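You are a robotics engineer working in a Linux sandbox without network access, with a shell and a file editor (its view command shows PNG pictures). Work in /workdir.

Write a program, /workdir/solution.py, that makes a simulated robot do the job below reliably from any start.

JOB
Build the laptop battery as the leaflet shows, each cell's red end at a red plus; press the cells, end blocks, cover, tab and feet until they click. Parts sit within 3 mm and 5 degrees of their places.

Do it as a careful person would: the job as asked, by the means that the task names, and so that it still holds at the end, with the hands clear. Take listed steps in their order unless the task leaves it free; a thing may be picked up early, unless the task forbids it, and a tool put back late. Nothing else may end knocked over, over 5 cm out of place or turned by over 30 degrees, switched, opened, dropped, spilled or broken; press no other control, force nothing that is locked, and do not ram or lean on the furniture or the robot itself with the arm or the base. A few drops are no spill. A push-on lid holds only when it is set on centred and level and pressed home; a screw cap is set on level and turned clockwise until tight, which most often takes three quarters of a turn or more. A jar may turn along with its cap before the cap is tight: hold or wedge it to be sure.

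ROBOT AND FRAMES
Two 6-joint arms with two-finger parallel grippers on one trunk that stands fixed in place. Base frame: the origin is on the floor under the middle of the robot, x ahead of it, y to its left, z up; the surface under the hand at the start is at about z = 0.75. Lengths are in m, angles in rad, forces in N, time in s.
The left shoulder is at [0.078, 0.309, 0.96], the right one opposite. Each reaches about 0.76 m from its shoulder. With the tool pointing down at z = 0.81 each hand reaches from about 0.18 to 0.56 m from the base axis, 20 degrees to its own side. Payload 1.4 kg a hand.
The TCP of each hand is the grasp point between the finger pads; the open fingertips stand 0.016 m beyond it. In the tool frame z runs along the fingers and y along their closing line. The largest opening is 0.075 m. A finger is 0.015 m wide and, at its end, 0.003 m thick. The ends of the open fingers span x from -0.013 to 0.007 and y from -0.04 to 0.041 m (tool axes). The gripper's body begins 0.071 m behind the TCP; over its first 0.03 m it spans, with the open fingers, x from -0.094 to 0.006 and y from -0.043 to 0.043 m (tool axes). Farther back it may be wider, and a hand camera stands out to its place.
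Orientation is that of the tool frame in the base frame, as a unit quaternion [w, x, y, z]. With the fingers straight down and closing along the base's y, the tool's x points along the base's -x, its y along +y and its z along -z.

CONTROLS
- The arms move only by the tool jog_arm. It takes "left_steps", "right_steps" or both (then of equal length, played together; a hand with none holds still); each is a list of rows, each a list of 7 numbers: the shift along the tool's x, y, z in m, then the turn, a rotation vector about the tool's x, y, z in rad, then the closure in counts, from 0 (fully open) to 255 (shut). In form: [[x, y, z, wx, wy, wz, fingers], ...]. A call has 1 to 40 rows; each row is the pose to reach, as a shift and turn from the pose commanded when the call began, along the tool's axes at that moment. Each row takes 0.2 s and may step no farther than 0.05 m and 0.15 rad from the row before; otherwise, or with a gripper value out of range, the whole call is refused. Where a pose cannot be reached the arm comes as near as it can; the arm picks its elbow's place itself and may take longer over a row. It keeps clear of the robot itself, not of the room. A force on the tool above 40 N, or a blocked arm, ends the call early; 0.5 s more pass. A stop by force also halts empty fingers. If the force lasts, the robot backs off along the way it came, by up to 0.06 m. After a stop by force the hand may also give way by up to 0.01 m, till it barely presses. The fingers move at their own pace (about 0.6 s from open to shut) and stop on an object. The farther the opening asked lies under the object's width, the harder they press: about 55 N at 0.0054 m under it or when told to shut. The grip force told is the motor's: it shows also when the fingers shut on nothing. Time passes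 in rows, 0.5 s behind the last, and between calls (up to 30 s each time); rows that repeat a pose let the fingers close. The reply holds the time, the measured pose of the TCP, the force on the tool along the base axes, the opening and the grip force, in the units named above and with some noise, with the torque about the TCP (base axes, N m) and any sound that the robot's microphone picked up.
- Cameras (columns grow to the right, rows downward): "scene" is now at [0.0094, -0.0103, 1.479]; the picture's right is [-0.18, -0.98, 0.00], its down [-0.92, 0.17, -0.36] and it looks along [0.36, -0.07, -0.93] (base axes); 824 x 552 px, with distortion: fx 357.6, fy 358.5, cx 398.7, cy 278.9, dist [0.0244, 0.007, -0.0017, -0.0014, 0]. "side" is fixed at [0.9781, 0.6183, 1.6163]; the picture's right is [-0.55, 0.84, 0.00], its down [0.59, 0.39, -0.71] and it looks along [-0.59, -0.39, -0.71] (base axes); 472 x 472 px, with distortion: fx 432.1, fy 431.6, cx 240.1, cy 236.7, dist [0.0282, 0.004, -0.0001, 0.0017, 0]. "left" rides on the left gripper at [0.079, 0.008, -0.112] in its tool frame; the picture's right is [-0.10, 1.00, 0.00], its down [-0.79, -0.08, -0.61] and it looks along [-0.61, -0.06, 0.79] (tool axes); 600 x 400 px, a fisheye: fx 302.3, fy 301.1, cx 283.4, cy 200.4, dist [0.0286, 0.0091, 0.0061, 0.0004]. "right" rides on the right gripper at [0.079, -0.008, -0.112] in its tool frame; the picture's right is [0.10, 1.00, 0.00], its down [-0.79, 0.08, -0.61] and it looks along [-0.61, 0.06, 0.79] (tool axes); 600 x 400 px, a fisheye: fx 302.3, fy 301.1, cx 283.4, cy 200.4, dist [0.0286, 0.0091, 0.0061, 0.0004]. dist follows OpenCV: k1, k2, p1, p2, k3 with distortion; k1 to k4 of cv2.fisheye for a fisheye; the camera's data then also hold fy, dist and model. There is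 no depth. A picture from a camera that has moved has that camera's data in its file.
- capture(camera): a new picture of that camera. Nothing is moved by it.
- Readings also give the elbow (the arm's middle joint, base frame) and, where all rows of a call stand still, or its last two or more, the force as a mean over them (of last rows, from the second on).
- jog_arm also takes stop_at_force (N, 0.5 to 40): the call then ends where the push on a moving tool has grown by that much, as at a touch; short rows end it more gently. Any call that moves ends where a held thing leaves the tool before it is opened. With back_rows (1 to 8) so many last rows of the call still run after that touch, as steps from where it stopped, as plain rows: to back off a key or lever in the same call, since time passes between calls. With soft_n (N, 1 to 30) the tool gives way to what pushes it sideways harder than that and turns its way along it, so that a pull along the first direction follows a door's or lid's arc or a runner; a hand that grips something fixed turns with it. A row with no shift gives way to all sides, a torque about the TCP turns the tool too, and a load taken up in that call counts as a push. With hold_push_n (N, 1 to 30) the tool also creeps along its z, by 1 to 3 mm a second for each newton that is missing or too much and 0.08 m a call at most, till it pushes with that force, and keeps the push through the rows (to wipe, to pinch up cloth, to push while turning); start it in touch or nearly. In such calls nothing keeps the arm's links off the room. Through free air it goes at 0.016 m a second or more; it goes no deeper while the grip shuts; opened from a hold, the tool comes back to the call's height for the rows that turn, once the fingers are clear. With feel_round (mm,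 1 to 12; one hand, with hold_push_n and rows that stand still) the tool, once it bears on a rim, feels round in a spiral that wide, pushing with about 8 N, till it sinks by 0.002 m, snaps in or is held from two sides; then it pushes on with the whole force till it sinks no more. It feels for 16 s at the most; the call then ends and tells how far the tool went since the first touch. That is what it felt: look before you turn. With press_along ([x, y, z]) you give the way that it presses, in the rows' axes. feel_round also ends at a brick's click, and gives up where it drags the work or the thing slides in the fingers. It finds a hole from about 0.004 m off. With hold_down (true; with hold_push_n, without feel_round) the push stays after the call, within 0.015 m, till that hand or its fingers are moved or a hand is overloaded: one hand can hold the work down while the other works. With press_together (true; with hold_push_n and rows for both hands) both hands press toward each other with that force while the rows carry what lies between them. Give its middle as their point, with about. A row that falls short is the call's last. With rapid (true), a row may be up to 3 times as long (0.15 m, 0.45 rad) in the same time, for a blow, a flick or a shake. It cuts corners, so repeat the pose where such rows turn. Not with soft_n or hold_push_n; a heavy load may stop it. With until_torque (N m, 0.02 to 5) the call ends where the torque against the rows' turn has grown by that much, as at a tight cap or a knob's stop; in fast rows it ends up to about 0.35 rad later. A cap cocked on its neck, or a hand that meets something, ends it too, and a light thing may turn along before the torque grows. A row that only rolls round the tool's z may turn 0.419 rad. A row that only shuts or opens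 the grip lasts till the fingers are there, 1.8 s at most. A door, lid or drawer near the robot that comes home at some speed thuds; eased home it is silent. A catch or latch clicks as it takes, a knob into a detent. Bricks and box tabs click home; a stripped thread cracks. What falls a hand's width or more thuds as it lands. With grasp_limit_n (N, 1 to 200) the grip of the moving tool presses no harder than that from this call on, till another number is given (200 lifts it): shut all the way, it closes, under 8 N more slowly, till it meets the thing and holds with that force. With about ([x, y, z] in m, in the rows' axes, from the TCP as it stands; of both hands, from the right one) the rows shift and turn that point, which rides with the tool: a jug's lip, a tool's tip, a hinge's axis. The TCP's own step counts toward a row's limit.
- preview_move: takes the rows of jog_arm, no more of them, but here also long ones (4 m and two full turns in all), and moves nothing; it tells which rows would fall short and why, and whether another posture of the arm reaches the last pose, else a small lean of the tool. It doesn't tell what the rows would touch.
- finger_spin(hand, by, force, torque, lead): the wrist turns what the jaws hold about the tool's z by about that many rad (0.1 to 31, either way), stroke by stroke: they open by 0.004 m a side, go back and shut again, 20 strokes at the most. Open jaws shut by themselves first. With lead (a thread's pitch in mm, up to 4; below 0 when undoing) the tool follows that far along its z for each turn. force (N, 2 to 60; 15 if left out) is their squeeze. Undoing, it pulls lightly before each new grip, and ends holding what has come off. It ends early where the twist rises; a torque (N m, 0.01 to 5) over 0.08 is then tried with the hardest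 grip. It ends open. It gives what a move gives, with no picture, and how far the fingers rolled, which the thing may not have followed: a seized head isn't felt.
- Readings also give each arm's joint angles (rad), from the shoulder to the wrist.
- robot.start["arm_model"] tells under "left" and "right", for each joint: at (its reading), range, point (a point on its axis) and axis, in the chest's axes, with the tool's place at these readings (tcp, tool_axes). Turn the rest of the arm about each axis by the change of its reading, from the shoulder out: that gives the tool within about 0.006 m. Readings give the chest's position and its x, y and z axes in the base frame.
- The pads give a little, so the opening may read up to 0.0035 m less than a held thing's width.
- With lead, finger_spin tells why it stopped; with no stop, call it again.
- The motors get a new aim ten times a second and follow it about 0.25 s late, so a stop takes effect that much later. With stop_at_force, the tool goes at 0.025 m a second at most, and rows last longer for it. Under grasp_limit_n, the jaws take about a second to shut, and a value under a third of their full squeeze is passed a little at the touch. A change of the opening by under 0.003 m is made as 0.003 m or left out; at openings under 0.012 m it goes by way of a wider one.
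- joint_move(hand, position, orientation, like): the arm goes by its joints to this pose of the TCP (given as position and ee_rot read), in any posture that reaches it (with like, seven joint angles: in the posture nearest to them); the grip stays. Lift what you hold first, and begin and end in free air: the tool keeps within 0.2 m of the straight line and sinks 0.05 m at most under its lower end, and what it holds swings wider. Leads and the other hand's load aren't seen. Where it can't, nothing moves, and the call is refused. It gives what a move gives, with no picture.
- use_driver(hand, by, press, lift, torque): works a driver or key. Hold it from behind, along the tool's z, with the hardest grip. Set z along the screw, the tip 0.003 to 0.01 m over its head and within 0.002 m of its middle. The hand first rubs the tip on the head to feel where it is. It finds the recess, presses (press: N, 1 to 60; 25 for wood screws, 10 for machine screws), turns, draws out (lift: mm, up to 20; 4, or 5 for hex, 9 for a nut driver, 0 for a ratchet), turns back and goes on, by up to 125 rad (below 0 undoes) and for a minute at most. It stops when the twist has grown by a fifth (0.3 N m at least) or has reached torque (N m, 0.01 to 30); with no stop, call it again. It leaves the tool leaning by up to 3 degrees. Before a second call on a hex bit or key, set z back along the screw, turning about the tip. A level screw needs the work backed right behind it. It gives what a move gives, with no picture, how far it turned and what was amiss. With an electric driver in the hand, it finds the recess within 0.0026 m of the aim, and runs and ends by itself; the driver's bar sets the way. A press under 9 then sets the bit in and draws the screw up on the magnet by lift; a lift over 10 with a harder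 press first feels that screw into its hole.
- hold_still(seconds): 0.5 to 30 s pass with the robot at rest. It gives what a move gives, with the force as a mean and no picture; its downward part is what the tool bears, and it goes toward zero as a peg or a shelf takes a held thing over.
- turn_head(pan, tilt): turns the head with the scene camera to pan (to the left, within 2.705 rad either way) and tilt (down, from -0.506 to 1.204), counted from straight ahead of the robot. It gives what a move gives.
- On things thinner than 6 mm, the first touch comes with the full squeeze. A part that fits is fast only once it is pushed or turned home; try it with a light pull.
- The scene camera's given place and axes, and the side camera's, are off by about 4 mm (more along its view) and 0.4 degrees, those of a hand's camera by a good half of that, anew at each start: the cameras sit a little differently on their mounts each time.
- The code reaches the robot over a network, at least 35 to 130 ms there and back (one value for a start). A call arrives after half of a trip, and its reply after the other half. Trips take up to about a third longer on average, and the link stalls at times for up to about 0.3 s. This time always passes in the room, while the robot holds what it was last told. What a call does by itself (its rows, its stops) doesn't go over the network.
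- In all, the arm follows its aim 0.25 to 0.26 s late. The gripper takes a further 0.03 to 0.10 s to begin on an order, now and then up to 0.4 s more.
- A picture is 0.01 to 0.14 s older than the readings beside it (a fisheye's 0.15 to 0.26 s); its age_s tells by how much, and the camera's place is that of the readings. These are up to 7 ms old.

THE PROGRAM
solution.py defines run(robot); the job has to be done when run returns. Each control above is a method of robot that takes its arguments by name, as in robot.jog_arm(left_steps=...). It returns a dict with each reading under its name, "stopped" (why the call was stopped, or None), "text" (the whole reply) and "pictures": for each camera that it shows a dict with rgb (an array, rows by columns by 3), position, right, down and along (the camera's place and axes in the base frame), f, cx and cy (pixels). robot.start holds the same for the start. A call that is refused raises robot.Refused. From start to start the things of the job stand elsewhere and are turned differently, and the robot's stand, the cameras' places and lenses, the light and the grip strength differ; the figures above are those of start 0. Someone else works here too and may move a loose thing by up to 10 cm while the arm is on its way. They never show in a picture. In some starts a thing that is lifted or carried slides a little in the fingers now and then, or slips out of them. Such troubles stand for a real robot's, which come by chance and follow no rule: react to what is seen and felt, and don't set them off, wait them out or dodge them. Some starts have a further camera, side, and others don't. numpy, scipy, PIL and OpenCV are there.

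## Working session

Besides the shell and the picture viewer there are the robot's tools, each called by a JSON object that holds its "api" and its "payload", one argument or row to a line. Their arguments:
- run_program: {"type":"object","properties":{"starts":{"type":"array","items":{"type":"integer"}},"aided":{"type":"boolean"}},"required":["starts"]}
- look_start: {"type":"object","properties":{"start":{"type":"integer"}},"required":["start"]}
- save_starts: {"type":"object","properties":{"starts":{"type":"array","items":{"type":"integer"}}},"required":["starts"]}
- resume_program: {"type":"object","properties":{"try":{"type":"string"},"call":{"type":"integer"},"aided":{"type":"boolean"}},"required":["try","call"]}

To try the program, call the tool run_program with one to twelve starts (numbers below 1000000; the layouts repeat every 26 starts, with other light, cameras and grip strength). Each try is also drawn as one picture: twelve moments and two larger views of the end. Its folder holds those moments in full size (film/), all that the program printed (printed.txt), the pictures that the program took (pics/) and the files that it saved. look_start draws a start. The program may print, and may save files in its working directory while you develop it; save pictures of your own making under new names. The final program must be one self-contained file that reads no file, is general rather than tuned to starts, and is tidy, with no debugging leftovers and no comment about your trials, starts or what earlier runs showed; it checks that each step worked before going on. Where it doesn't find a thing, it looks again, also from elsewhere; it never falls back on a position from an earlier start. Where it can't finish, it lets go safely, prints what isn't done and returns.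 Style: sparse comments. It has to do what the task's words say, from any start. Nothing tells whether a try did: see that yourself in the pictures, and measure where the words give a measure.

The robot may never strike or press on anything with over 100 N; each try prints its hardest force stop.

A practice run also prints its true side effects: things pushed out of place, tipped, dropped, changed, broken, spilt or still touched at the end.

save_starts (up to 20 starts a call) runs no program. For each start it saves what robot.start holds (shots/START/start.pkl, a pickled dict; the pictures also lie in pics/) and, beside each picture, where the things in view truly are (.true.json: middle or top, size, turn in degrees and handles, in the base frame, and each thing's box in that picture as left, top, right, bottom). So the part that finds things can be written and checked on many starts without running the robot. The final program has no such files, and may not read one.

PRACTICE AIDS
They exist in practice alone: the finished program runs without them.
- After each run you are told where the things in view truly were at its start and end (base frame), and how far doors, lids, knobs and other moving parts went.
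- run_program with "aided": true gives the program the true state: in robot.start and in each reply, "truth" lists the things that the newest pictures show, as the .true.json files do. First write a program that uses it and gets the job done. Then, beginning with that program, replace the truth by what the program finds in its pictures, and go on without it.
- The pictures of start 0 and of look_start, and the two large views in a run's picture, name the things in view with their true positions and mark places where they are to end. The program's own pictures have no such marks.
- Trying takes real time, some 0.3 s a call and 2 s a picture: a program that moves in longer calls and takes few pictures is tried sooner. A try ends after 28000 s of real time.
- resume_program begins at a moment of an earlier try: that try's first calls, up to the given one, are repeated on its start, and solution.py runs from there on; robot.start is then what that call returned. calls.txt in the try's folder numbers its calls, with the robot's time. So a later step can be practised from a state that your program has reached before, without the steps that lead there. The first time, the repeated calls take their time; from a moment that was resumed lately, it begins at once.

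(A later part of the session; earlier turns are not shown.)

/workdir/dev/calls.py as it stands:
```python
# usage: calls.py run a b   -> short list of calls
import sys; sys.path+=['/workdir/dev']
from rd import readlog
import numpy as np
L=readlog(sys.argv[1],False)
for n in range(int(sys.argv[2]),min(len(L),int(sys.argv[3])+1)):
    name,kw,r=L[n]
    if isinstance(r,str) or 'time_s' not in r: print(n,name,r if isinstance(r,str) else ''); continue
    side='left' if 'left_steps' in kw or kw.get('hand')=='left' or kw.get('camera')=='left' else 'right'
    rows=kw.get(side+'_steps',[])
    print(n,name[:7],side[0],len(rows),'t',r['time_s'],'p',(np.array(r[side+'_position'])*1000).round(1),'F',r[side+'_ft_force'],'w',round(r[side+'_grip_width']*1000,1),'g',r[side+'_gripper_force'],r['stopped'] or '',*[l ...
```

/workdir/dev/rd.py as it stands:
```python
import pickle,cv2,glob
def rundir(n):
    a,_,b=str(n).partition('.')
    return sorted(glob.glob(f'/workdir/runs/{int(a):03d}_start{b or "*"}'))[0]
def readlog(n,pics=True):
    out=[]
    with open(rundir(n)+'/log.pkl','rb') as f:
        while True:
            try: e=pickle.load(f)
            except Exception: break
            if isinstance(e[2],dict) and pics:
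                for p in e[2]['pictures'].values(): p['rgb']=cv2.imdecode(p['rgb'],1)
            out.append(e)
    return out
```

```bash
cd /workdir && cat src/70_plan.py src/40_world.py
```

```text
# ---------------------------------------------------------------- planning the grasps

class Seat:
    """A part's place in the battery and how it is eased into it.

    It rests `proud` above its place until it clicks. Each slide is an (x, y) offset from which the
    part is dragged to its place, and the height of its sole meanwhile, just under the rim.
    """

    def __init__(self, name, kind, middle, proud, slides):
        self.name, self.kind, self.T, self.proud, self.slides = name, kind, pose(middle), proud, slides
        self.clicks = kind not in (BOARD, CUTOUT)
        self.most_cant = 27 if kind is CELL else 0 if self.clicks else 12
        self.dip = -5.0 if kind is COVER else 5.0 if kind in (CELL, BOARD) else (2.2, 3.0) if kind in (GAUGE, BLOCK) else 2.2
        self.drag = 4.0 if kind in (GAUGE, BLOCK, CELL) else 3.0
        self.weight = 3.0 if kind in (GAUGE, BLOCK) else 0.5 if kind is CELL else 1.5 * self.clicks
        self.signs = [(1, -1), (1, 1)] * 2 if kind in (GAUGE, BLOCK) else [(1, 1), (-1, -1), (-1, 1), (1, -1)]
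        self.slack = np.array([3, 5] if kind is CELL else [2, 2])
        self.posture = {"lean": 4, "facing": EY} if kind is CELL else {"lean": 10}
        turns = (1, 6, 1.5) if kind is CELL else np.degrees(np.minimum(2.5 / kind.size[[1, 0, 0]], 0.1))
        self.doubt = spread((1.5, 1.5, proud / 2 + 0.7), turns)
        self.ways = [self.T] if kind in (CELL, COVER) else [self.T, self.T @ turned(EZ, np.pi)]


COVER_TOP = COVER_RAISE + COVER_HEIGHT
SEATS = [Seat("gauge", GAUGE, (-115.45, 0, 12.5), 1.5, [((2.5, 0), 12), ((0, 4), 9)]),
         Seat("contact block", BLOCK, (115.45, 0, 12.5), 1.5, [((-2.5, 0), 12), ((0, 4), 9)]),
         *(Seat(f"cell {i + 1}", CELL, (x, y, 12), 7, [((2.2, 0), 12.5)]) for i, (x, y) in enumerate(BAYS)),
         Seat("board", BOARD, (-30, 0, 12), 3, [((3, 1.5), 10.4)]),
         Seat("cutout", CUTOUT, (68, 0, 12), 3, [((2.5, 1.5), 9.9)]),
         Seat("cover", COVER, (0, 0, COVER_TOP - COVER_HEIGHT / 2), 1.5, [((2, 0), 13)]),
         *(Seat(name, kind, (x, y, COVER_TOP + kind.size[2] / 2), 1.4, [(slide, COVER_TOP + 0.9) for slide in ((0, 3), (2.2, 0))])
           for name, kind, (x, y, _, _) in zip(("left foot", "right foot", "tab"), (FOOT, FOOT, TAB), CLIPS))]

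# How far the fingertips stay above a part's underside when they close along its x or y.
TIP_HEIGHTS = {GAUGE: {0: 9.5, 1: 6.5}, BLOCK: {0: 9.5, 1: 6.5}, CELL: {0: 11.5, 1: 5.3}, BOARD: {1: 12}, CUTOUT: {0: 11.5, 1: 12},
               COVER: {1: 4.0}, FOOT: {0: 3.5, 1: 3.5}, TAB: {0: 3.2, 1: 3.2}}
PICK_GAP = 10.0
HAND_SLACK = 0.05 * np.maximum(norm(HAND_POINTS - FINGER_TIP * EZ) - 8, 0)


def hand_clearances(poses, widths, solids, enough=5.0):
    """How close the hand comes to the solids in each pose; its far parts are given more room."""
    if len(poses) > 800:
        return np.concatenate([hand_clearances(poses[i:i + 800], widths[i:i + 800], solids) for i in range(0, len(poses), 800)])
    points = (hand_outline(widths) @ poses[:, :3, :3].transpose(0, 2, 1) + poses[:, None, :3, 3]).reshape(-1, 3)
    order = np.argsort(points[:, 2])
    points, least = points[order], np.full(len(poses), enough)
    for solid in solids:
        low, high = solid.corners.min(0) - 12, solid.corners.max(0) + 12
        x, y, _ = points[:np.searchsorted(points[:, 2], high[2])].T
        near = np.flatnonzero((x > low[0]) & (x < high[0]) & (y > low[1]) & (y < high[1]))
        trial, point = np.divmod(order[near], len(HAND_POINTS))
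        np.minimum.at(least, trial, solid.distance(points[near]) - HAND_SLACK[point])
    return least


class Grasps:
    """Tool poses in a part's frame from which it can be set down turned by `lying`.

    Each also comes canted, one finger lower than the other: a cell does not mind, and a block rocks a little.
    """
    CANTS = np.array([0, -6, 6, -12, 12, -19, 19, -27, 27, -35, 35, -43, 43])

    def __init__(self, kind, lying=np.eye(4), rolling=False, lift=0.0):
        size, found = np.abs(lying[:3, :3]) @ kind.size, []
        heights = TIP_HEIGHTS[kind] if lying[2, 2] > 0.5 else {axis: max(size[2] - 9, 3) for axis in (0, 1) if size[axis] < 60}
        for axis, sign in itertools.product(heights, (1, -1)):
            closing, along, length = sign * np.eye(3)[axis], np.eye(3)[1 - axis], size[1 - axis]
            shifts = np.array([0, -0.5, 0.5, -1, 1]) * (0.4 * length - 12) if length > 50 else [0]
            cants = np.array([turned(EX if kind is CELL else along, cant * DEG) for cant in self.CANTS])
            for lean, shift in itertools.product(np.arange(-72, 73, 4) if rolling else np.arange(-44, 45, 4), shifts):
                R = pose(turn=closing * lean * DEG)[:3, :3] @ np.c_[np.cross(EZ, closing), closing, -EZ]
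                if rolling and abs(lean) > 29:
                    height = max(size[2] / 2 - 5, 3)
                    tips = along * (shift - np.sign(R[:, 2] @ along) * max(3 + 6 * abs(R[:, 0] @ along) - length / 2, 0))
                else:
                    height = min(heights[axis], size[2] - 5.5)
                    tips = along * (shift - R[:, 0] @ along * 6 * np.clip(-lean / 45, -1, 1))
                tips += EZ * (height - size[2] / 2 + 6 * abs(R[2, 0]))
                pivot = pose(EZ * height / 2 * (kind is not CELL))
                cost = 0.6 * (lean / 35) ** 2 + 20 * (shift / length) ** 2 + 0.3 * max(7 + height - size[2], 0)
                found.append((inv(lying) @ pivot @ cants @ inv(pivot) @ pose(tips, R) @ pose(-(FINGER_TIP + lift) * EZ),
                              size[axis], cost + lift ** 2))
        self.kind, self.lying = kind, lying
        self.poses, self.widths, self.costs = (np.array(column) for column in zip(*found))

    def best(self, extra_costs, count):
        """The cheapest grasps once these costs are added."""
        few, costs = copy.copy(self), self.costs + extra_costs
        few.chosen = np.argsort(costs)[:min(count, np.isfinite(costs).sum())]
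        few.poses, few.widths, few.costs = self.poses[few.chosen], self.widths[few.chosen], costs[few.chosen]
        return few

    def only(self, i, extra_cost=0.0):
        return self.best(np.where(np.arange(len(self.costs)) == i, extra_cost, np.inf), 1)

    def rate(self, arm, places, most_cant, gap=PICK_GAP, fixed=(), loose=(), ample=2.5, graze=0.0):
        """For each place of the part and each grasp the least cost, infinite if it is impossible, and the tool's pose."""
        cants = self.CANTS[np.abs(self.CANTS) <= most_cant]
        tools = np.array(places)[:, None, None] @ self.poses[:, :len(cants)]
        above = tools.copy()
        above[..., :3, 3] += 45 * way_out(tools)
        costs = np.maximum(arm.strain_at(tools), arm.strain_at(above)) + (cants / (25 if self.kind is CELL else 11)) ** 2
        for solids, least, ample in ((fixed, -graze, ample), (loose, -4 - graze, 4)):
            possible = np.nonzero(np.isfinite(costs))
            if solids and len(possible[0]):
                room = hand_clearances(tools[possible], self.widths[possible[1]] + gap, solids)
                costs[possible] += np.where(room > least, 0.25 * np.maximum(np.resize(ample, len(self.widths))[possible[1]] - room, 0) ** 2, np.inf)
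        return costs.min(2), np.take_along_axis(tools, costs.argmin(2)[..., None, None, None], 2)[:, :, 0]


class Move:
    """One carry: the tool's poses at both ends and the part's pose in the tool. A final move ends at the seat."""

    def __init__(self, cost, arm, grasp, gap, take, leave, final):
        self.cost, self.arm, self.grasp, self.width, self.gap, self.final = cost, arm, grasp, grasp.widths[0], gap, final
        self.hold, self.take, self.leave = inv(grasp.poses[0, 0]), take, leave


def cheapest(moves):
    return min((move for move in moves if move and np.isfinite(move.cost)), key=lambda move: move.cost, default=None)


def with_up(axis):
    """The turn that lays a part down with one of its sides up."""
    return pose(turn=np.cross(axis, EZ) * np.pi / 2)


class Planner:
    """Finds the best way for a part to its seat: directly, or by way of free spots on the mat."""
    TIGHTNESS = ((0, PICK_GAP), (0, 6), (2, PICK_GAP), (2, 6), (3.5, 8))

    def __init__(self, scene, seat):
        self.arms, self.seat, self.kind, self.loose, self.blocked = scene.arms, seat, seat.kind, scene.loose, scene.blocked
        self.fixed = scene.fixed + [box(both(900), both(900), (-300, TABLE))]
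        self.targets = [scene.battery.T @ raised(T, seat.proud) for T in seat.ways]
        self.at_seat = functools.cache(self.at_seat)

    def at_seat(self, arm, lift):
        grasps = Grasps(self.kind, lift=lift)
        ample = np.where(grasps.widths > 60, 0.5, 6) if self.kind is CELL else 2.5  # fingers beside a cell catch the shell's walls
        return grasps, *grasps.rate(arm, self.targets, self.seat.most_cant, 8 * self.seat.clicks, self.fixed, ample=ample)

    def ease(self, part):
        """Ranks the parts that could fill the seat; one that lies astray on the battery comes first."""
        move = self.direct(part, 0, PICK_GAP)
        return (move.cost if move else 20) + 3 * part.detours - 100 * np.all(np.abs(part.place[:2]) < (140, 35))

    def takes(self, arm, grasps, part, gap, graze=0.0):
        """What it costs to take the part with each grasp, and the tool's poses."""
        (costs,), (takes,) = grasps.rate(arm, [part.T], 45, gap, self.fixed, self.loose(), graze=graze)
        return costs + sum(2.0 * (np.abs(takes - T)[:, :3, :3].max((1, 2)) < 0.15) for T in part.missed), takes

    def direct(self, part, lift, gap):
        moves = []
        for arm in self.arms:
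            every, seat_costs, leaves = self.at_seat(arm, lift)
            grasps = every.best(seat_costs.min(0), 200)
            if len(grasps.costs) and (self.kind is CELL or part.T[2, 2] > 0.4):
                costs, takes = self.takes(arm, grasps, part, gap)
                costs += grasps.costs + 0.5 * arm.parked
                i = costs.argmin()
                leave = leaves[seat_costs[:, grasps.chosen[i]].argmin(), grasps.chosen[i]]
                moves.append(Move(costs[i], arm, grasps.only(i), gap, takes[i], leave, True))
        return cheapest(moves)

    def spots(self, part, lying):
        """Free poses on the mat and what it costs to go on from them. Cells go best on the rails, where they cannot roll."""
        half = np.abs(lying[:3, :3]) @ self.kind.size / 2
        grid = itertools.product(np.arange(-270, 271, 45), (-115, -55, -10), np.arange(0, 360, 30))
        spots = [(pose((x, y, half[2]), EZ * yaw * DEG) @ lying, 2.0 * (self.kind is CELL)) for x, y, yaw in grid]
        things = self.loose(part) + self.blocked + [solid for solid in self.fixed if solid.corners[:, 2].max() > 1]
        spots = [(T, cost) for T, cost in spots if clearance(apply(T, self.kind.points[::3]), things, 9) >= 9
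                 and np.all(apply(T, 0.6 * self.kind.hull.corners) @ OUTWARD.T < MAT_EDGES - 8)]
        if self.kind is CELL:
            railed = [pose((x, y, half[2]), EZ * yaw) for x, y in RAILS for yaw in (0, np.pi)]
            spots += [(T, 0.0) for T in railed if clearance(apply(T, self.kind.points), self.loose(part), 12) >= 12]
        places, costs = np.array([T for T, _ in spots]).reshape(-1, 4, 4), np.array([cost for _, cost in spots])
        costs = costs + self.onward(places, lying, self.loose(part)) + norm(places[:, :3, 3] - part.place) / 500
        return places, costs + 2.5 + 2 * part.detours

    def onward(self, places, lying, loose):
        upright = lying[2, 2] > 0.5
        least = (14.0 if upright else 28.0) + np.abs(places[:, 0, 3]) / 100
        for arm in self.arms:
            if upright:
                every, seat_costs, _ = self.at_seat(arm, 0)
                grasps = every.best(seat_costs.min(0), 30)
            else:
                every = Grasps(self.kind, rolling=True)
                grasps = every.best(np.where(np.abs(every.poses[:, 0, :3, 2] @ lying[2, :3] + 0.74) < 0.05, 8.0, np.inf), 12)
            least = np.minimum(least, np.min(grasps.rate(arm, places, 0, PICK_GAP, self.fixed, loose)[0] + grasps.costs, 1, initial=np.inf))
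        return least

    def lyings(self, part):
        """How the part may be put down next: it can be rolled by a quarter turn at a time."""
        up = part.T[2, :3]
        if self.kind is CELL or up[2] > 0.6:
            return [np.eye(4)]
        if up[2] < -0.8:
            return [with_up(sign * np.eye(3)[np.argmin(self.kind.size[:2])]) for sign in (1, -1)]
        axis = np.argmax(np.abs(up[:2]))
        return [with_up(np.sign(up[axis]) * np.eye(3)[axis])] + [np.eye(4)] * bool(up[2] > -0.5)

    def detour(self, part, lying, places, place_costs, lift, gap, graze=0.0):
        moves, every = [], Grasps(self.kind, lying, True, lift)
        for arm in self.arms if len(places) else []:
            costs, takes = self.takes(arm, every, part, gap, graze)
            for i in every.best(costs, 30).chosen:
                grasp = every.only(i, costs[i] + 0.5 * arm.parked)
                if not cheapest(moves) or grasp.costs[0] + place_costs.min() < cheapest(moves).cost:
                    cost, leave = self.set_down(arm, grasp, places, place_costs, self.loose(part))
                    moves.append(Move(cost, arm, grasp, gap, takes[i], leave, False))
        return cheapest(moves)

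    def set_down(self, arm, grasp, places, place_costs, loose):
        """The least cost with one grasp, and the tool's pose. The part may be let go on an edge, to fall flat."""
        closing, up = grasp.poses[0, 0, :3, 1], grasp.lying[2, :3]
        length, height = np.abs([np.cross(closing, up), up]) @ self.kind.size
        tilts = np.array([0, -0.17, 0.17, -0.35, 0.35, -0.55, 0.55]) * np.arctan2(length, height) if length < 50 else [0]
        targets = np.concatenate([raised(places @ turned(closing, a), (length * abs(np.sin(a)) - height * (1 - np.cos(a))) / 2
                                         * (self.kind is not CELL)) for a in tilts])
        base = np.concatenate([place_costs + grasp.costs[0] + 8 * a ** 2 for a in tilts])
        lowest = np.min((targets @ grasp.poses[0, 0])[:, 2] @ np.c_[HAND_POINTS, np.ones(len(HAND_POINTS))].T - HAND_SLACK, 1)
        short = np.argsort(np.where(lowest > 0.5, base + grasp.rate(arm, targets, 0)[0][:, 0], np.inf))[:60]
        costs, leaves = grasp.rate(arm, targets[short], 0, PICK_GAP, self.fixed + loose)
        costs = costs[:, 0] + base[short]
        return costs.min(), leaves[costs.argmin(), 0]

    def aside(self, part, move):
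        """The tool's pose at which to get rid of a part that is already in the hand."""
        places, costs = self.spots(part, move.grasp.lying)
        cost, leave = self.set_down(move.arm, move.grasp, places, costs, self.loose()) if len(places) else (np.inf, None)
        return leave if np.isfinite(cost) else move.take

    def move(self, part):
        """The cheapest next move; the fingers open less, reach less deep or graze things only where they have to."""
        best, stations = None, None
        for lift, gap in self.TIGHTNESS:
            best = cheapest([best, self.direct(part, lift, gap)])
            if best and best.cost < 3.2 + 2 * part.detours + lift ** 2:
                break
            stations = stations or [(lying, *self.spots(part, lying)) for lying in self.lyings(part)]
            best = cheapest([best, *(self.detour(part, *station, lift, gap) for station in stations)])
        for graze in (2, 4):
            best = best or cheapest(self.detour(part, *stations[0], lift, 7, graze) for lift in (1, 2.5))
        return best

    def opening(self, part, move):
        """The fingers land a little off, so they open farther wherever that brings them close to nothing."""
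        widths = np.minimum(move.width + move.gap + np.array([0, 3, 6]), OPEN)
        room = hand_clearances(np.array([raised(move.take, 2.5)] * 3), widths, self.fixed + self.loose(part))
        return np.max(widths[room > 4.9], initial=widths[0])
# ---------------------------------------------------------------- the bench and the kit

MAT, BROWN, WOOD, PINK = (98, 128, 154), (90, 65, 35), (150, 135, 100), (175, 145, 150)
DARK, SLATE, GREY, METAL, CREAM = (42, 42, 42), (70, 70, 73), (156, 155, 158), (150, 145, 135), (228, 222, 212)
RED, MAROON, ORANGE, YELLOW = (195, 60, 52), (156, 68, 66), (224, 113, 66), (232, 198, 70)
GREEN, BLUE, GOLD = (88, 168, 96), (70, 110, 180), (135, 130, 140)
MAT_HEIGHT, TABLE, FLOOR = 760.0, -10.0, 3.0
MAT_X, MAT_Y, TABLE_RIGHT, TABLE_FRONT = (-320.0, 320.0), (-145.0, 65.0), 417.6, -184.7
OUTWARD, MAT_EDGES = np.array([-EX, EX, -EY, EY]), np.abs([*MAT_X, *MAT_Y])
SHELL_HALF = np.array([134.2, 29.5])
BAYS = [(x, y) for y in (17.3, -17.3) for x in (-69.0, 0.0, 69.0)]
RAILS = list(itertools.product((-182.3, -278.45), (-97.8, -39.9, 18)))
COVER_HEIGHT, COVER_RAISE = 13.15, 10.8
CLIPS = [(-82.3, 0.0, 8.8, 13.75), (82.3, 0.0, 8.8, 13.75), (0.0, 13.1, 13.8, 7.7)]
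SIDES = list(itertools.product((1, -1), repeat=2))


def decal(x, y, z, colour):
    return box(x, y, (z, z + 0.1), colour)


def bench_solids():
    on_mat = pose((0, np.mean(MAT_Y), 0))
    solids = [box((-900, TABLE_RIGHT), (TABLE_FRONT, 600), (-40, TABLE), WOOD)]
    solids += [rounded_box(320, 105, z, 1.5, colour).moved(on_mat) for z, colour in (((TABLE, -0.5), BROWN), ((-0.5, 0), MAT))]
    for s, t in SIDES:
        solids += [box((s * 135.7, s * 141), (t * 13.9, t * 36.2), (0, 5.9), CREAM),
                   box((s * 118.7, s * 135.7), (t * 31, t * 36.2), (0, 5.9), CREAM)]
    for (x, y), s in itertools.product(RAILS, (-8.1, 8.1)):
        solids.append(box(both(22, x), both(1.85, y + s), (0, 2.45), PINK))
    return solids


LEAFLET = Solid([(-350, -24, TABLE), (-418, 175, TABLE), (-800, -185, TABLE), (-860, 30, TABLE),
                 (-400, 110, 260), (-425, 175, 260), (-840, -40, 260), (-860, 30, 260)], None)
LAPTOPS = [box((-410, -48), (93, 600), (TABLE, 22)), box((-60, 335), (98, 600), (TABLE, 18)), box((10, 140), (190, 600), (0, 90))]
PAPER = box((-70, TABLE_RIGHT), (77, 600), (-20, TABLE + 0.2))
CLUTTER = LAPTOPS + [LEAFLET, PAPER]
PLATFORM = box((-75, 156), both(410), (860, 895))


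def shell_solids():
    solids = [box(both(134.2), both(29.5), (0, FLOOR), SLATE)]
    for s in (1, -1):
        solids += [box(both(134.2), (s * 26.8, s * 29.5), (FLOOR, 10.5), SLATE),
                   box((s * 130.7, s * 134.2), both(26.8), (FLOOR, 10.5), SLATE),
                   box((s * 125.9, s * 130.8), both(26.5), (FLOOR, 14), SLATE),
                   box(both(103.5), (s * 5.1, s * 7.75), (FLOOR, 10.9), SLATE),
                   box(both(1.45, s * 103.5), both(7.9), (FLOOR, 10.9), SLATE),
                   box((-124.1, -106.5), (s * 15.5, s * 18.2), (FLOOR, 10.3), SLATE),
                   box((106.5, 124.1), (s * 18.5, s * 21.2), (FLOOR, 10.3), SLATE)]
        solids += [box(both(1.45, x), (s * 7.9, s * 23.4), (FLOOR, 13), METAL) for x in (-103.5, -34.5, 34.5, 103.5)]
    solids += [box(both(1.55, x), both(5.1), (FLOOR, 10.9), SLATE) for x in (-92.15, 32.1, 50.85, 85.15)]
    for x, y in BAYS:
        solids += [decal(both(5.1, x + 24), both(1.3, y), FLOOR, RED), decal(both(1.3, x + 24), both(5.1, y), FLOOR, RED),
                   decal(both(5.1, x - 24), both(1.3, y), FLOOR, CREAM)]
    return solids


def cover_solids():
    top = COVER_HEIGHT / 2
    solids = [box(x, both(29.5), both(top), SLATE) for x in ((-134.3, -120.3), (-111.2, 107.95), (123.6, 134.3))]
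    solids.append(decal(both(55.4), (-25.2, -2.75), top, CREAM))
    for s in (1, -1):
        solids += [box((-120.3, -111.2), (s * 10.65, s * 29.5), both(top), SLATE),
                   box((107.95, 123.6), (s * 14.8, s * 29.5), both(top), SLATE)]
    for (s, t), (x, y, a, b) in itertools.product(SIDES, CLIPS):
        solids += [box((x + s * a, x + s * (a + 1.6)), (y + t * (b - 3.75), y + t * (b + 1.6)), (top, top + 1.9), (75, 75, 82)),
                   box((x + s * (a - 3.75), x + s * a), (y + t * b, y + t * (b + 1.6)), (top, top + 1.9), (75, 75, 82))]
    return solids


def cuboid(size, colour=None):
    return box(*(both(side / 2) for side in size), colour)


class Kind:
    """What one sort of part looks like, in a frame at its middle that is the work frame's once it is seated.

    Its marks tell its top from its underside.
    """

    def __init__(self, name, size, colour, marks=(), solids=None):
        self.name, self.size, self.colour, self.marks = name, np.array(size, float), np.array(colour, float), list(marks)
        self.hull = rod(both(size[0] / 2), size[1] / 2, colour) if name == "cell" else cuboid(size, colour)
        self.solids = self.marks + (solids or [self.hull])
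        self.sample_skin(400)

    def sample_skin(self, count):
        """Spreads points over the surface, each with its normal, colour and area."""
        sides = np.vstack([np.eye(3), -np.eye(3)])
        areas = np.tile(self.size.prod() / self.size, 2)
        outward = np.repeat(sides, np.round(count * areas / areas.sum()).astype(int), 0)
        scatter = np.outer(np.arange(len(outward)), (0.8191725, 0.6710436, 0.5497005)) % 1 - 0.5
        starts = np.where(outward == 0, scatter * self.size, outward * (self.size / 2 + 2))
        hits = [cast(self.solids, start, -side[None]) for start, side in zip(starts, outward)]
        depth, index = np.array([hit[0][0] for hit in hits]), np.array([hit[2][0] for hit in hits])
        starts, outward, depth, index = (values[index >= 0] for values in (starts, outward, depth, index))
        self.points = starts - depth[:, None] * outward
        self.normals = self.hull.normals[np.argmax(self.points @ self.hull.normals.T + self.hull.offsets, 1)]
        self.colours = np.array([self.solids[i].colour for i in index], np.float32)
        self.marked = index < len(self.marks)
        self.areas = areas.sum() / count / np.abs(self.normals).sum(1)


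CELL = Kind("cell", (65, 18, 18), GREEN, solids=[rod((-32.5, 22.5), 9, GREEN), rod((22.5, 32.5), 9, RED)])
GAUGE = Kind("gauge", (20, 30, 15), CREAM, [decal(both(3), both(1.5, y), 7.5, GREEN) for y in (-7.5, -2.5, 2.5, 7.5)])
BLOCK = Kind("block", (20, 36, 15), BLUE, [decal(both(6), both(1, 4 * k), 7.5, GOLD) for k in range(-3, 4)])
BOARD = Kind("board", (120, 9, 18), MAROON, [decal(both(7, x), both(2.5), 9, SLATE) for x in (-45, -15, 15, 45)],
             [cuboid((120, 9, 18), MAROON)] + [box(both(8, x), both(4.6), both(4), SLATE) for x in (-45, -15, 15, 45)])
CUTOUT = Kind("cutout", (30, 9, 18), YELLOW, [box(both(4), both(4.6), (3, 9.1), METAL)],
              [cuboid((30, 9, 18), YELLOW), box(both(4), both(4.6), both(3), METAL)])
COVER = Kind("cover", (268.6, 59, COVER_HEIGHT), SLATE, solids=cover_solids())
FOOT = Kind("foot", (16, 26, 11), GREY)
TAB = Kind("tab", (26, 14, 10), ORANGE)

FINGER_TIP = 15.8
FINGER_RINGS = [[(5.8, 0.1, 15.5), (5.8, 2.75, 15.5), (-6.2, 0.1, 16.1), (-6.2, 2.75, 16.1)],
                [(5.8, 0.1, -10.7), (5.8, 7.35, -10.7), (-26.8, 0.45, -10.7), (-26.8, 7.35, -10.7)],
                [(5.8, 4.0, -53.0), (5.8, 24.8, -53.0), (-59.1, 1.3, -53.0), (-59.1, 24.8, -53.0)]]
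FINGERS = {s: [Solid(np.array(a + b) * (1, s, 1), DARK) for a, b in zip(FINGER_RINGS, FINGER_RINGS[1:])] for s in (1, -1)}


def finger_solids(width):
    return [solid.moved(pose((0, s * width / 2, 0))) for s in (1, -1) for solid in FINGERS[s]]


def hand_solids(width):
    """Fingers, gripper body, finger rail, motor, and camera."""
    return finger_solids(width) + [box((-94, 7), both(max(45, width / 2 + 26)), (-100, -68)), box((-94, -85), both(32), (-68, -57)),
                                   box((-76, -12), both(32), (-200, -100)), box((58, 104), both(27), (-142, -98))]


def hand_points():
    """Points along the edges of the shut hand, and the side to which each moves as it opens."""
    points, sides = [], []
    for solid, side, pitch in zip(hand_solids(0), (1, 1, -1, -1, 0, 0, 0, 0), (3.5, 18, 3.5, 18, 14, 20, 60, 16)):
        for a, b in solid.corners[solid.edges[solid.sharp, :2]]:
            line = np.linspace(a, b, 2 + int(norm(b - a) / pitch))
            points, sides = points + list(line), sides + [side] * len(line)
    points, first = np.unique(points, axis=0, return_index=True)
    return points, np.array(sides)[first]


HAND_POINTS, HAND_SIDES = hand_points()


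def hand_outline(width):
    return HAND_POINTS + np.multiply.outer(width, HAND_SIDES / 2)[..., None] * EY


class Body:
    """Something rigid on the bench: its pose T and the covariance of that pose."""

    def __init__(self, model, T, cov):
        self.model, self.T, self.cov = model, T, cov

    @property
    def solids(self):
        return moved(self.model, self.T)


class Part(Body):
    """A loose part, with the close-up charts that show it where it now lies and the grasps that have missed it there.

    Its top is presumed to face up or, if it has toppled off the mat, away from the mat.
    """

    def __init__(self, kind, T):
        super().__init__(kind.solids, T, None)
        self.kind, self.charts, self.sure, self.detours, self.missed = kind, [], False, 0, []
        self.top, self.presses = EZ + 0.6 * OUTWARD[np.argmax(OUTWARD @ self.place - MAT_EDGES)], 0

    @property
    def place(self):
        return self.T[:3, 3]

    @property
    def hull(self):
        return self.kind.hull.moved(self.T)
```

```bash
cd /workdir && cat dev/d.sh; ls runs 2>/dev/null | tail -3; ls; grep -n "TROUBLE\|=====" $(ls -d */037*97* 2>/dev/null | head -1)/dbg.txt | head -40
```

```text
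#!/bin/bash
# d.sh run start from to [exclude-regex]
awk -v a=$3 -v b=$4 '$1>=a && $1<=b' /workdir/runs/$(printf %03d $1)_start$2/dbg.txt | grep -Ev "${5:-^$}" | sed 's/-0\.0/0/g; s/\.0\b//g' | cut -c1-150
037_start82
037_start89
037_start97
dev
pics
runs
shots
solution.py
src
start0
tmp
27:22 ===== gauge 
56:51 ===== contact block 
84:80 ===== cell 1 
110:105 ===== cell 2 
122:118 TROUBLE something is in the way of the right hand 
173:163 TROUBLE the cell 2 is not seated 
276:310 TROUBLE the shell is out of its brackets 
322:401 TROUBLE the shell is out of its brackets 
368:493 TROUBLE the shell is out of its brackets 
411:582 TROUBLE the shell is out of its brackets 
457:673 TROUBLE the shell is out of its brackets 
503:761 TROUBLE the shell is out of its brackets 
546:851 TROUBLE the shell is out of its brackets 
592:943 TROUBLE the shell is out of its brackets 
```

```bash
cd /workdir && dev/d.sh 37 97 105 260; cat dev/cu.py | head -40
```

```text
105 ===== cell 2 
107 look r 0.68/313 0.73/150 [1 -0.5 -0.6 -0.1 -0.1 0] 
107 measure cell 0.80 True [-183.2 18.6 9 0 0 1.2] TRUE [-183 17.2 9] y0 t2
107 refine cell 0.66/187 True [-182.9 18.5 8.6 -0.1 -0.5 -0.7] TRUE [-183 17.2 9] y0 t2
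107 plan right 7.94 True take [-163 14.3 20.4 -156.1 37 14.4] leave [20.3 16.3 31.2 -172.2 39.7 4.9] 
110 RELOCATE 0.17/687 0.65/671 0.48/262 0.64/242 [0.6 -6.3 -1.5 0 -0.1 0.1] 
110 look r 0.64/242 0.66/441 [0.9 -6.2 -1.5 0 -0.1 0.1] 
110 refine cell 0.52/137 True [-184 17.9 8.5 0 -0.2 -0.3] TRUE [-183 17.2 9] y0 t2
111 landed [-0.7 0.6 2.4 0.5 0 0] 
113 landed [-0.9 -0.1 2.7 0.2 0.2 -0.2] 
115 landed [-2.1 1.2 2.3 0.5 0.3 0.2] 
117 landed [-1.9 0.3 3.5 0.5 0.1 0] 
118 TROUBLE something is in the way of the right hand 
121 look r 0.67/253 0.80/1284 [-1.3 4.3 -0.7 0.2 0.1 -0.1] 
121 shell 0.77/302 0.80/1823 [0.3 0.6 0.1 -0.1 -0.1 -0.1] 
125 head view 0.60 
125 found cover [0.8 -98.6 6.6 0 0 0.5] TRUE [0.1 -98.3 8] y0 t0
125 found cell [-181.6 -98.6 9 0 0 -179.6] TRUE [-181.8 -99.3 9] y-180 t2
125 found cell [-278.5 -40.2 9 0 0 -178.9] TRUE [-278.4 -41.1 9] y-180 t2
125 found cell [-265 -95.7 9 0 0 155.8] TRUE [-263.4 -97.8 11] y157 t55
125 found cell [-294.1 9.6 9 0 0 -38] TRUE [-293.6 7.6 11] y-37 t11
125 found tab [95.9 -171.4 -5 0 0 -34.9] TRUE [96.2 -170.7 -5] y-32 t0
125 found cutout [177.7 -71.6 9 0 0 -74.2] TRUE [177.2 -70.6 9] y-73 t0
125 found foot [281.5 -40.8 5.5 0 0 24.2] TRUE [281.5 -39.6 5] y-155 t0
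125 found foot [90.6 68.5 4.3 -34.1 -35.7 -40.8] TRUE [89.9 71 3] y-137 t34
125 found board [328.1 -138.3 7.9 1.2 8.5 7.8] TRUE [330 -137 8] y7 t8
128 look r 0.68/281 0.80/844 [-1.2 0.4 1.5 0.1 0.3 -0.2] 
130 look r 0.65/239 0.67/439 [0.9 3.1 1.6 0.3 0 -0.1] 
130 measure cell 0.79 True [-182.5 17.9 9 0 0 -0.3] TRUE [-182 17.3 9] y0 t9
130 refine cell 0.78/152 True [-182.3 18 8.9 0 -0.5 -0.4] TRUE [-182 17.3 9] y0 t9
132 look r 0.77/357 0.79/469 [0.5 1.6 -1.6 0 -0.2 -0.1] 
132 measure cell 0.80 True [-183.1 18.5 9 0 0 -0.2] TRUE [-182 17.3 9] y0 t9
132 refine cell 0.73/157 True [-182.3 18.2 8.8 0 -0.4 -0.7] TRUE [-182 17.3 9] y0 t9
132 plan right 11.96 True take [-161.9 11.5 21.6 -147.9 31.2 17.5] leave [21.1 16.4 33.2 -172.6 35.8 4.3] 
135 look r 0.57/277 0.68/415 [-0.3 3 2.8 0.4 0.1 0.1] 
135 refine cell 0.54/173 True [-183.1 17.7 8.6 0.1 -0.3 -0.3] TRUE [-182 17.3 9] y0 t9
136 landed [-3.2 -2 1.6 0.5 -0.1 0.4] 
138 landed [-2.7 -1.3 0.9 0.2 0.1 0.2] 
140 landed [-2.1 -1.2 0.8 0.3 0.1 0.4] 
141 width 16.80 18.00 6.00 
142 look r 0.63/222 0.65/565 [0.3 -0.4 0 -0.1 0 0] 
142 hold 0.48/85 [0.4 0 0.2 0.2 -0.3 0.2] 16.80 
147 look r 0.59/37 0.55/511 [-0.4 -3.3 -2.3 -0.4 0 0] 
147 hold 0.52/112 [0.1 -0.1 -0.1 -0.1 0.1 -0.2] 16.80 
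147 hold 0.52/112 [0.4 -0.1 -0.7 -0.2 0.3 -0.2] 16.80 
149 read [-0.5 0 -1.2 0 -0.2 0.3] 
150 look r 0.63/16 0.60/734 [-0.7 -1.7 1 -0.2 -0.1 0] 
150 hold 0.36/72 [-1.4 -0.2 -0.3 -0.1 6.5 -0.1] 16.80 
150 hold 0.29/94 [-4.3 -0.1 1 -0.1 2.5 -0.1] 16.80 
150 eased in [-1 1] [-5 -0.4 2.6 0.1 -2.7 0.1] [] [-4.4 17.7 21.6 6.1 -2.7 0.2] TRUE [-0.1 18.3 19] y-1 t12
155 look r 0.46/27 0.56/614 [-0.4 0.3 1.6 0.1 0 0] 
155 hold 0.40/85 [0.2 0.1 0 0 0.1 0.1] 16.80 
155 hold 0.48/82 [2.9 0 0.1 0 5.5 0] 16.80 
157 read [-3.1 -1 -1.3 -0.7 1.4 0.4] 
158 look r 0.71/22 0.54/919 [-1.5 -0.3 1.1 -0.2 0.1 0] 
158 hold 0.23/63 [0 0.1 0 0.1 -0.4 0.1] 16.80 
158 hold 0.28/63 [-1.1 0.2 2.7 0.2 1 0.3] 16.80 
158 eased in [1 -1] [-3.5 -0.4 -0.3 -0.8 1.9 0.2] [] [-3.4 17.8 18.7 5.2 1.9 0.3] TRUE [-1.1 18.2 17] y0 t10
158 tips 14.47 
163 look r 0.75/288 0.82/1160 [-1.2 -0.3 -1 0 0.1 0.1] 
163 shell 0.84/355 0.82/1593 [-0.6 0.2 -0.1 -0.2 0 0.1] 
163 refine cell 0.46/145 True [-1 17.8 16.4 -0.1 -7.5 0.2] TRUE [-1.1 18.2 17] y0 t10
163 in seat [-0.7 0.1 4.4 0 -7.5 0.1] 
163 TROUBLE the cell 2 is not seated 
165 look r 0.68/224 0.76/868 [-0.7 -0.4 -0.7 -0.1 0.1 -0.1] 
165 shell 0.68/274 0.76/1217 [0 0 0 -0.2 0 0.2] 
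167 look r 0.74/295 0.80/600 [0.3 1.9 1.5 0.3 -0.1 0.1] 
167 shell 0.76/408 0.80/842 [-1 0.4 -0.2 -0.1 0 0.1] 
169 look r 0.77/305 0.83/1125 [-0.4 -0.5 -1.5 -0.1 0 0] 
169 shell 0.83/379 0.82/1566 [-0.6 0.2 0 -0.2 0 0.1] 
169 refine cell 0.52/153 True [-0.9 18.5 15.8 0 -7.5 0] TRUE [-1.1 18.2 17] y0 t10
169 in seat [-0.5 0.9 3.8 0 -7.5 -0.2] 
171 look r 0.62/243 0.83/669 [0.2 0 -0.8 0 -0.1 0] 
171 measure cell 0.84 True [-1.1 17.9 15.2 -0.9 -5.1 0.4] TRUE [-1.1 18.2 17] y0 t10
171 refine cell 0.51/183 True [-1.3 18.1 16 -0.8 -8.1 0.2] TRUE [-1.1 18.2 17] y0 t10
173 look r 0.81/220 0.84/1096 [-0.3 -0.1 1.9 0.2 0 0] 
173 measure cell 0.80 True [-2 19.2 14.2 1.4 -3.8 1.4] TRUE [-1.1 18.2 17] y0 t10
173 refine cell 0.54/147 True [-1.2 19.1 15 1.3 -6.1 2.6] TRUE [-1.1 18.2 17] y0 t10
173 plan right 5.79 True take [18.3 18.5 28.9 -170.9 37.5 8.9] leave [20.3 16.3 30.7 -171.7 43.7 5.9] 
176 look r 0.49/27 0.60/684 [-0.6 -1.6 0.7 -0.2 0 0] 
176 refine cell 0.38/117 True [-4.3 17.3 15.5 1.3 -7.5 0.3] TRUE [-1.1 18.2 17] y0 t10
177 landed [3 0.9 -4.2 -0.2 0 -0.1] 
179 landed [-0.1 1.1 -0.9 -0.2 -0.1 -0.2] 
180 width 17.30 18.00 10.00 
181 look r 0.81/14 0.56/798 [-0.6 -0.6 0.4 0 0 0] 
181 hold 0.33/73 [0 0.6 -0.5 0.5 -0.8 0.5] 17.30 
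186 look r 0.63/33 0.62/644 [-0.8 0.6 0.2 0.1 0 0] 
186 hold 0.51/88 [0 -0.4 -0.1 -0.1 -1.2 -0.1] 16.80 
186 hold 0.54/87 [0.8 -0.5 -1.5 -0.2 -0.9 -0.3] 16.80 
188 read [-1.9 4.7 2.5 1.5 0.1 0.5] 
189 look r 0.75/27 0.57/863 [-0.8 0.3 0.9 0.1 0 0] 
189 hold 0.44/75 [-0.1 -0.2 -0.1 -0.1 0.9 -0.1] 16.80 
189 hold 0.35/78 [-1.3 -0.1 2.9 -0.1 0.9 -0.1] 16.80 
189 eased in [-1 1] [-2.4 5.4 3.2 1.5 -0.8 0.6] [] [-2 22.9 22.1 7.5 -0.8 0.7] TRUE [1.5 22.5 22] y1 t2
194 look r 0.62/30 0.60/691 [0.2 0.3 0.4 0 0 -0.1] 
194 hold 0.48/83 [0.3 0 0 -0.1 0.6 -0.1] 16.80 
194 hold 0.46/84 [0.6 0 -0.3 -0.1 0.9 -0.1] 16.80 
196 read [-3.2 -1.2 -1.4 -0.9 1.9 0.1] 
197 look r 0.59/30 0.52/912 [-0.7 1.2 1.6 0 0.3 0] 
197 hold 0.33/63 [1 0.2 0.4 0.2 -1.8 0.2] 16.80 
197 hold 0.35/68 [0.8 0.2 0.9 0.2 -1.8 0.3] 16.80 
197 eased in [1 -1] [-2.6 0 -1.3 -0.9 4.1 0.1] [] [-2.8 17.2 17.7 5.1 4.1 0.1] TRUE [-0.9 16.2 19] y0 t4
202 look r 0.61/33 0.60/653 [-0.7 -0.2 0.2 0 0 0.1] 
202 hold 0.52/83 [-0.9 -0.2 -0.4 -0.2 1.7 -0.2] 16.80 
202 hold 0.55/84 [-0.4 -0.2 -1.4 -0.2 1.9 -0.2] 16.80 
204 read [-4.1 -0.4 -3 -0.7 2.1 0.4] 
205 look r 0.60/20 0.51/968 [0.3 1.3 1.4 0.1 0.3 0] 
205 hold 0.26/59 [0.7 -0.2 0.3 -0.1 -2.4 -0.1] 16.80 
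205 hold 0.29/55 [2.9 0 -2.3 0 -1.6 -0.1] 16.80 
205 eased in [1 1] [-2.7 1.4 -2.7 -0.5 4.7 0.7] [] [-2.7 18.3 16.3 5.5 4.8 0.7] TRUE [-1 17.2 18] y1 t4
210 RELOCATE 0.30/703 0.56/729 0.49/29 0.54/29 [-4.2 1.5 -3 0.5 1.1 0.8] 
210 look r 0.51/30 0.57/707 [-4.1 1.6 -3 0.5 1.1 0.8] 
210 hold 0.53/85 [-0.6 0.1 -0.4 0 2.2 0] 16.80 
210 hold 0.56/84 [0.3 0 -2.1 -0.1 2.7 -0.1] 16.80 
212 read [6.4 3.5 -1.2 0.4 -0.8 -0.6] 
213 RELOCATE 0.24/953 0.49/918 0.38/26 0.18/31 [-9.8 -2.4 0.2 -0.5 0.1 -0.4] 
213 look r 0.30/32 0.34/870 [-8.8 -1.2 2.6 0.8 0 -0.3] 
213 hold 0.24/64 [0.7 -0.1 0.3 -0.1 -3.2 -0.1] 16.80 
213 hold 0.23/61 [1.5 0 0.7 0 -1.4 0] 16.80 
213 eased in [-1 -1] [-1.2 2 0.5 1.2 2.4 -0.3] [] [-1.6 19.7 19.5 7.2 2.4 -0.4] TRUE [14.8 19.9 22] y-1 t3
213 tips 13.03 
218 RELOCATE 0.47/1354 0.63/1372 0.72/279 0.36/309 [-9.2 -2.1 -0.4 0.3 0.5 -0.1] 
218 look r 0.73/266 0.49/1111 [2.9 1 -0.9 0.2 -0.2 -0.4] 
218 shell 0.78/347 0.77/1469 [12.4 3.4 0.1 0.1 -0.8 -0.5] 
220 RELOCATE 0.45/1023 0.64/1068 0.48/203 0.23/218 [-11 1.8 -2.7 -0.3 0.5 0.3] 
220 look r 0.49/202 0.44/841 [2.4 -0.9 0.2 -0.1 -0.2 -0.3] 
220 shell 0.51/261 0.74/1220 [14.4 1.3 1.6 0 -0.9 -0.6] 
220 push shell 4 14.35 
228 look r 0.71/332 0.53/552 [1.9 0.4 0.4 0.1 0 -0.3] 
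228 shell 0.78/261 0.80/641 [12.7 3.8 -0.1 0.1 -0.8 -0.3] 
228 push shell 4 12.63 
236 RELOCATE 0.40/1029 0.60/1075 0.46/206 0.25/229 [-13.2 -1.1 -2.9 -0.2 0.7 0.4] 
236 look r 0.46/220 0.44/837 [0.4 -0.8 -0.2 -0.2 0 0] 
236 shell 0.48/251 0.74/1248 [14.6 1.2 1.6 -0.1 -0.9 -0.6] 
236 push shell 4 14.52 
243 look r 0.73/324 0.51/549 [1.2 0.4 0.4 0 0 -0.2] 
243 shell 0.76/417 0.82/643 [13.1 3.3 0.2 0.1 -0.7 -0.3] 
243 push shell 4 13.05 
251 RELOCATE 0.40/1051 0.61/1090 0.52/207 0.24/219 [-13.3 -0.9 -2.9 -0.1 0.7 0.4] 
251 look r 0.46/218 0.44/835 [0.3 -0.4 -0.4 -0.1 0 0] 
251 shell 0.53/220 0.74/1219 [14.3 1.5 1.2 0 -0.8 -0.5] 
251 push shell 4 14.23 
259 look r 0.74/321 0.53/558 [0.8 0.2 0.2 0 0 -0.2] 
259 shell 0.77/423 0.80/648 [13.3 3.2 0.3 0 -0.7 -0.3] 
259 push shell 4 13.25 
# usage: cu.py run x y z r n1 n2 ... [/ run x y z r n...]   close-ups (r=0: whole pictures)
exec(open('/workdir/dev/common.py').read())
ims=[]
for g in ' '.join(sys.argv[1:]).split('/'):
    a=g.split(); V=runviews(a[0]); c=np.array(list(map(float,a[1:4]))); r=float(a[4])
    for n in a[5:]:
        if r: ims.append(closeup(V[int(n)],c,r,330,tag=f'{a[0]} {n}'))
        else:
            im=cv2.resize(V[int(n)].rgb[...,::-1].clip(0,255).astype(np.uint8),(600,400)); cv2.putText(im,f'{a[0]} {n}',(2,14),0,.5,(0,255,255)); ims.append(im)
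sheet(ims,cols=min(len(ims),4 if r else 2))
```

```bash
cd /workdir && python3 dev/cu.py 37.97 0 0 0 0 163 213 218 220 228 236 && python3 dev/calls.py 37.97 205 236
```

```text
205 capture 
206 jog_arm r 3 t 379.5 p [ 618.5 -129.6  800. ] F [10.8, 1.3, -6.4] w 16.8 g 32.3 
207 jog_arm r 2 t 380.5 p [ 620.1 -132.2  830.1] F [3.0, 0.5, -2.6] w 16.8 g 32.6 
208 jog_arm r 4 t 381.9 p [ 618.3 -130.9  831.2] F [4.8, 0.2, -3.4] w 16.8 g 32.2 
209 jog_arm r 5 t 383.4 p [ 615.8 -128.   817.2] F [-2.6, -0.9, 1.6] w 16.8 g 32.5 
210 capture 
211 jog_arm r 5 t 385.6 p [ 614.1 -134.4  812.2] F [9.9, 1.1, -2.7] w 16.8 g 32.1 
212 jog_arm r 20 t 390.2 p [ 618.2 -138.1  800.9] F [-8.7, -3.3, 1.9] w 16.8 g 32.8 
213 capture 
214 jog_arm r 1 t 391.7 p [ 618.4 -139.4  801.6] F [5.0, -0.1, 1.2] w 16.8 g 32.0 
215 jog_arm r 2 t 392.9 p [ 621.1 -139.7  802.7] F [6.2, -0.3, 0.5] w 26.9 g 0.4 
216 jog_arm r 4 t 394.2 p [ 618.1 -138.3  830.6] F [0.6, -0.3, -3.6] w 26.9 g 0.1 
217 jog_arm r 20 t 398.9 p [ 596.6 -107.5  828.9] F [9.8, 3.6, -2.0] w 74.9 g 0.1 
218 capture 
219 jog_arm r 8 t 402.1 p [ 576.8 -236.7  838.3] F [10.1, 1.4, -0.4] w 74.9 g 0.1 
220 capture 
221 jog_arm r 5 t 404.5 p [ 581.6 -271.4  826.9] F [-12.5, -0.1, 0.0] w 26.9 g 0.1 
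222 jog_arm r 8 t 406.7 p [ 582.1 -268.9  791.9] F [-0.5, -0.7, 2.4] w 0.0 g 12.7 
223 jog_arm r 11 t 409.5 p [ 582.1 -258.1  793.2] F [-11.9, -3.1, 0.6] w 0.0 g 13.1 
224 jog_arm r 2 t 410.5 p [ 582.6 -264.   793.6] F [11.6, 1.5, -1.9] w 0.0 g 13.4 
225 jog_arm r 4 t 411.9 p [ 582.3 -260.3  818.9] F [-0.5, -0.9, -2.9] w 0.0 g 13.6 
226 jog_arm r 1 t 413.2 p [ 583.5 -259.4  829.8] F [2.4, -0.6, -3.0] w 74.9 g 0.0 
227 jog_arm r 16 t 417.0 p [582.8   7.5 837.4] F [8.3, 4.1, -1.0] w 74.9 g 0.0 
228 capture 
229 jog_arm r 15 t 421.4 p [ 584.9 -267.4  827.3] F [-5.2, -0.5, 0.8] w 0.0 g 11.1 
230 jog_arm r 9 t 423.8 p [ 584.8 -268.6  790.6] F [0.7, -0.5, 2.5] w 0.0 g 11.3 
231 jog_arm r 10 t 426.4 p [ 585.9 -259.   791.8] F [-12.8, -2.1, 1.0] w 0.0 g 11.5 
232 jog_arm r 2 t 427.3 p [ 586.2 -264.7  792. ] F [11.1, 1.7, -2.4] w 0.0 g 11.6 
233 jog_arm r 4 t 428.7 p [ 586.7 -261.2  819. ] F [0.3, -0.5, -3.2] w 0.0 g 11.5 
234 jog_arm r 1 t 429.5 p [ 588.1 -260.4  828.8] F [1.0, -1.2, -4.0] w 74.4 g 0.2 
235 jog_arm r 5 t 431.1 p [ 579.5 -231.2  839.3] F [11.1, 1.4, -0.5] w 74.4 g 0.0 
236 capture 
```

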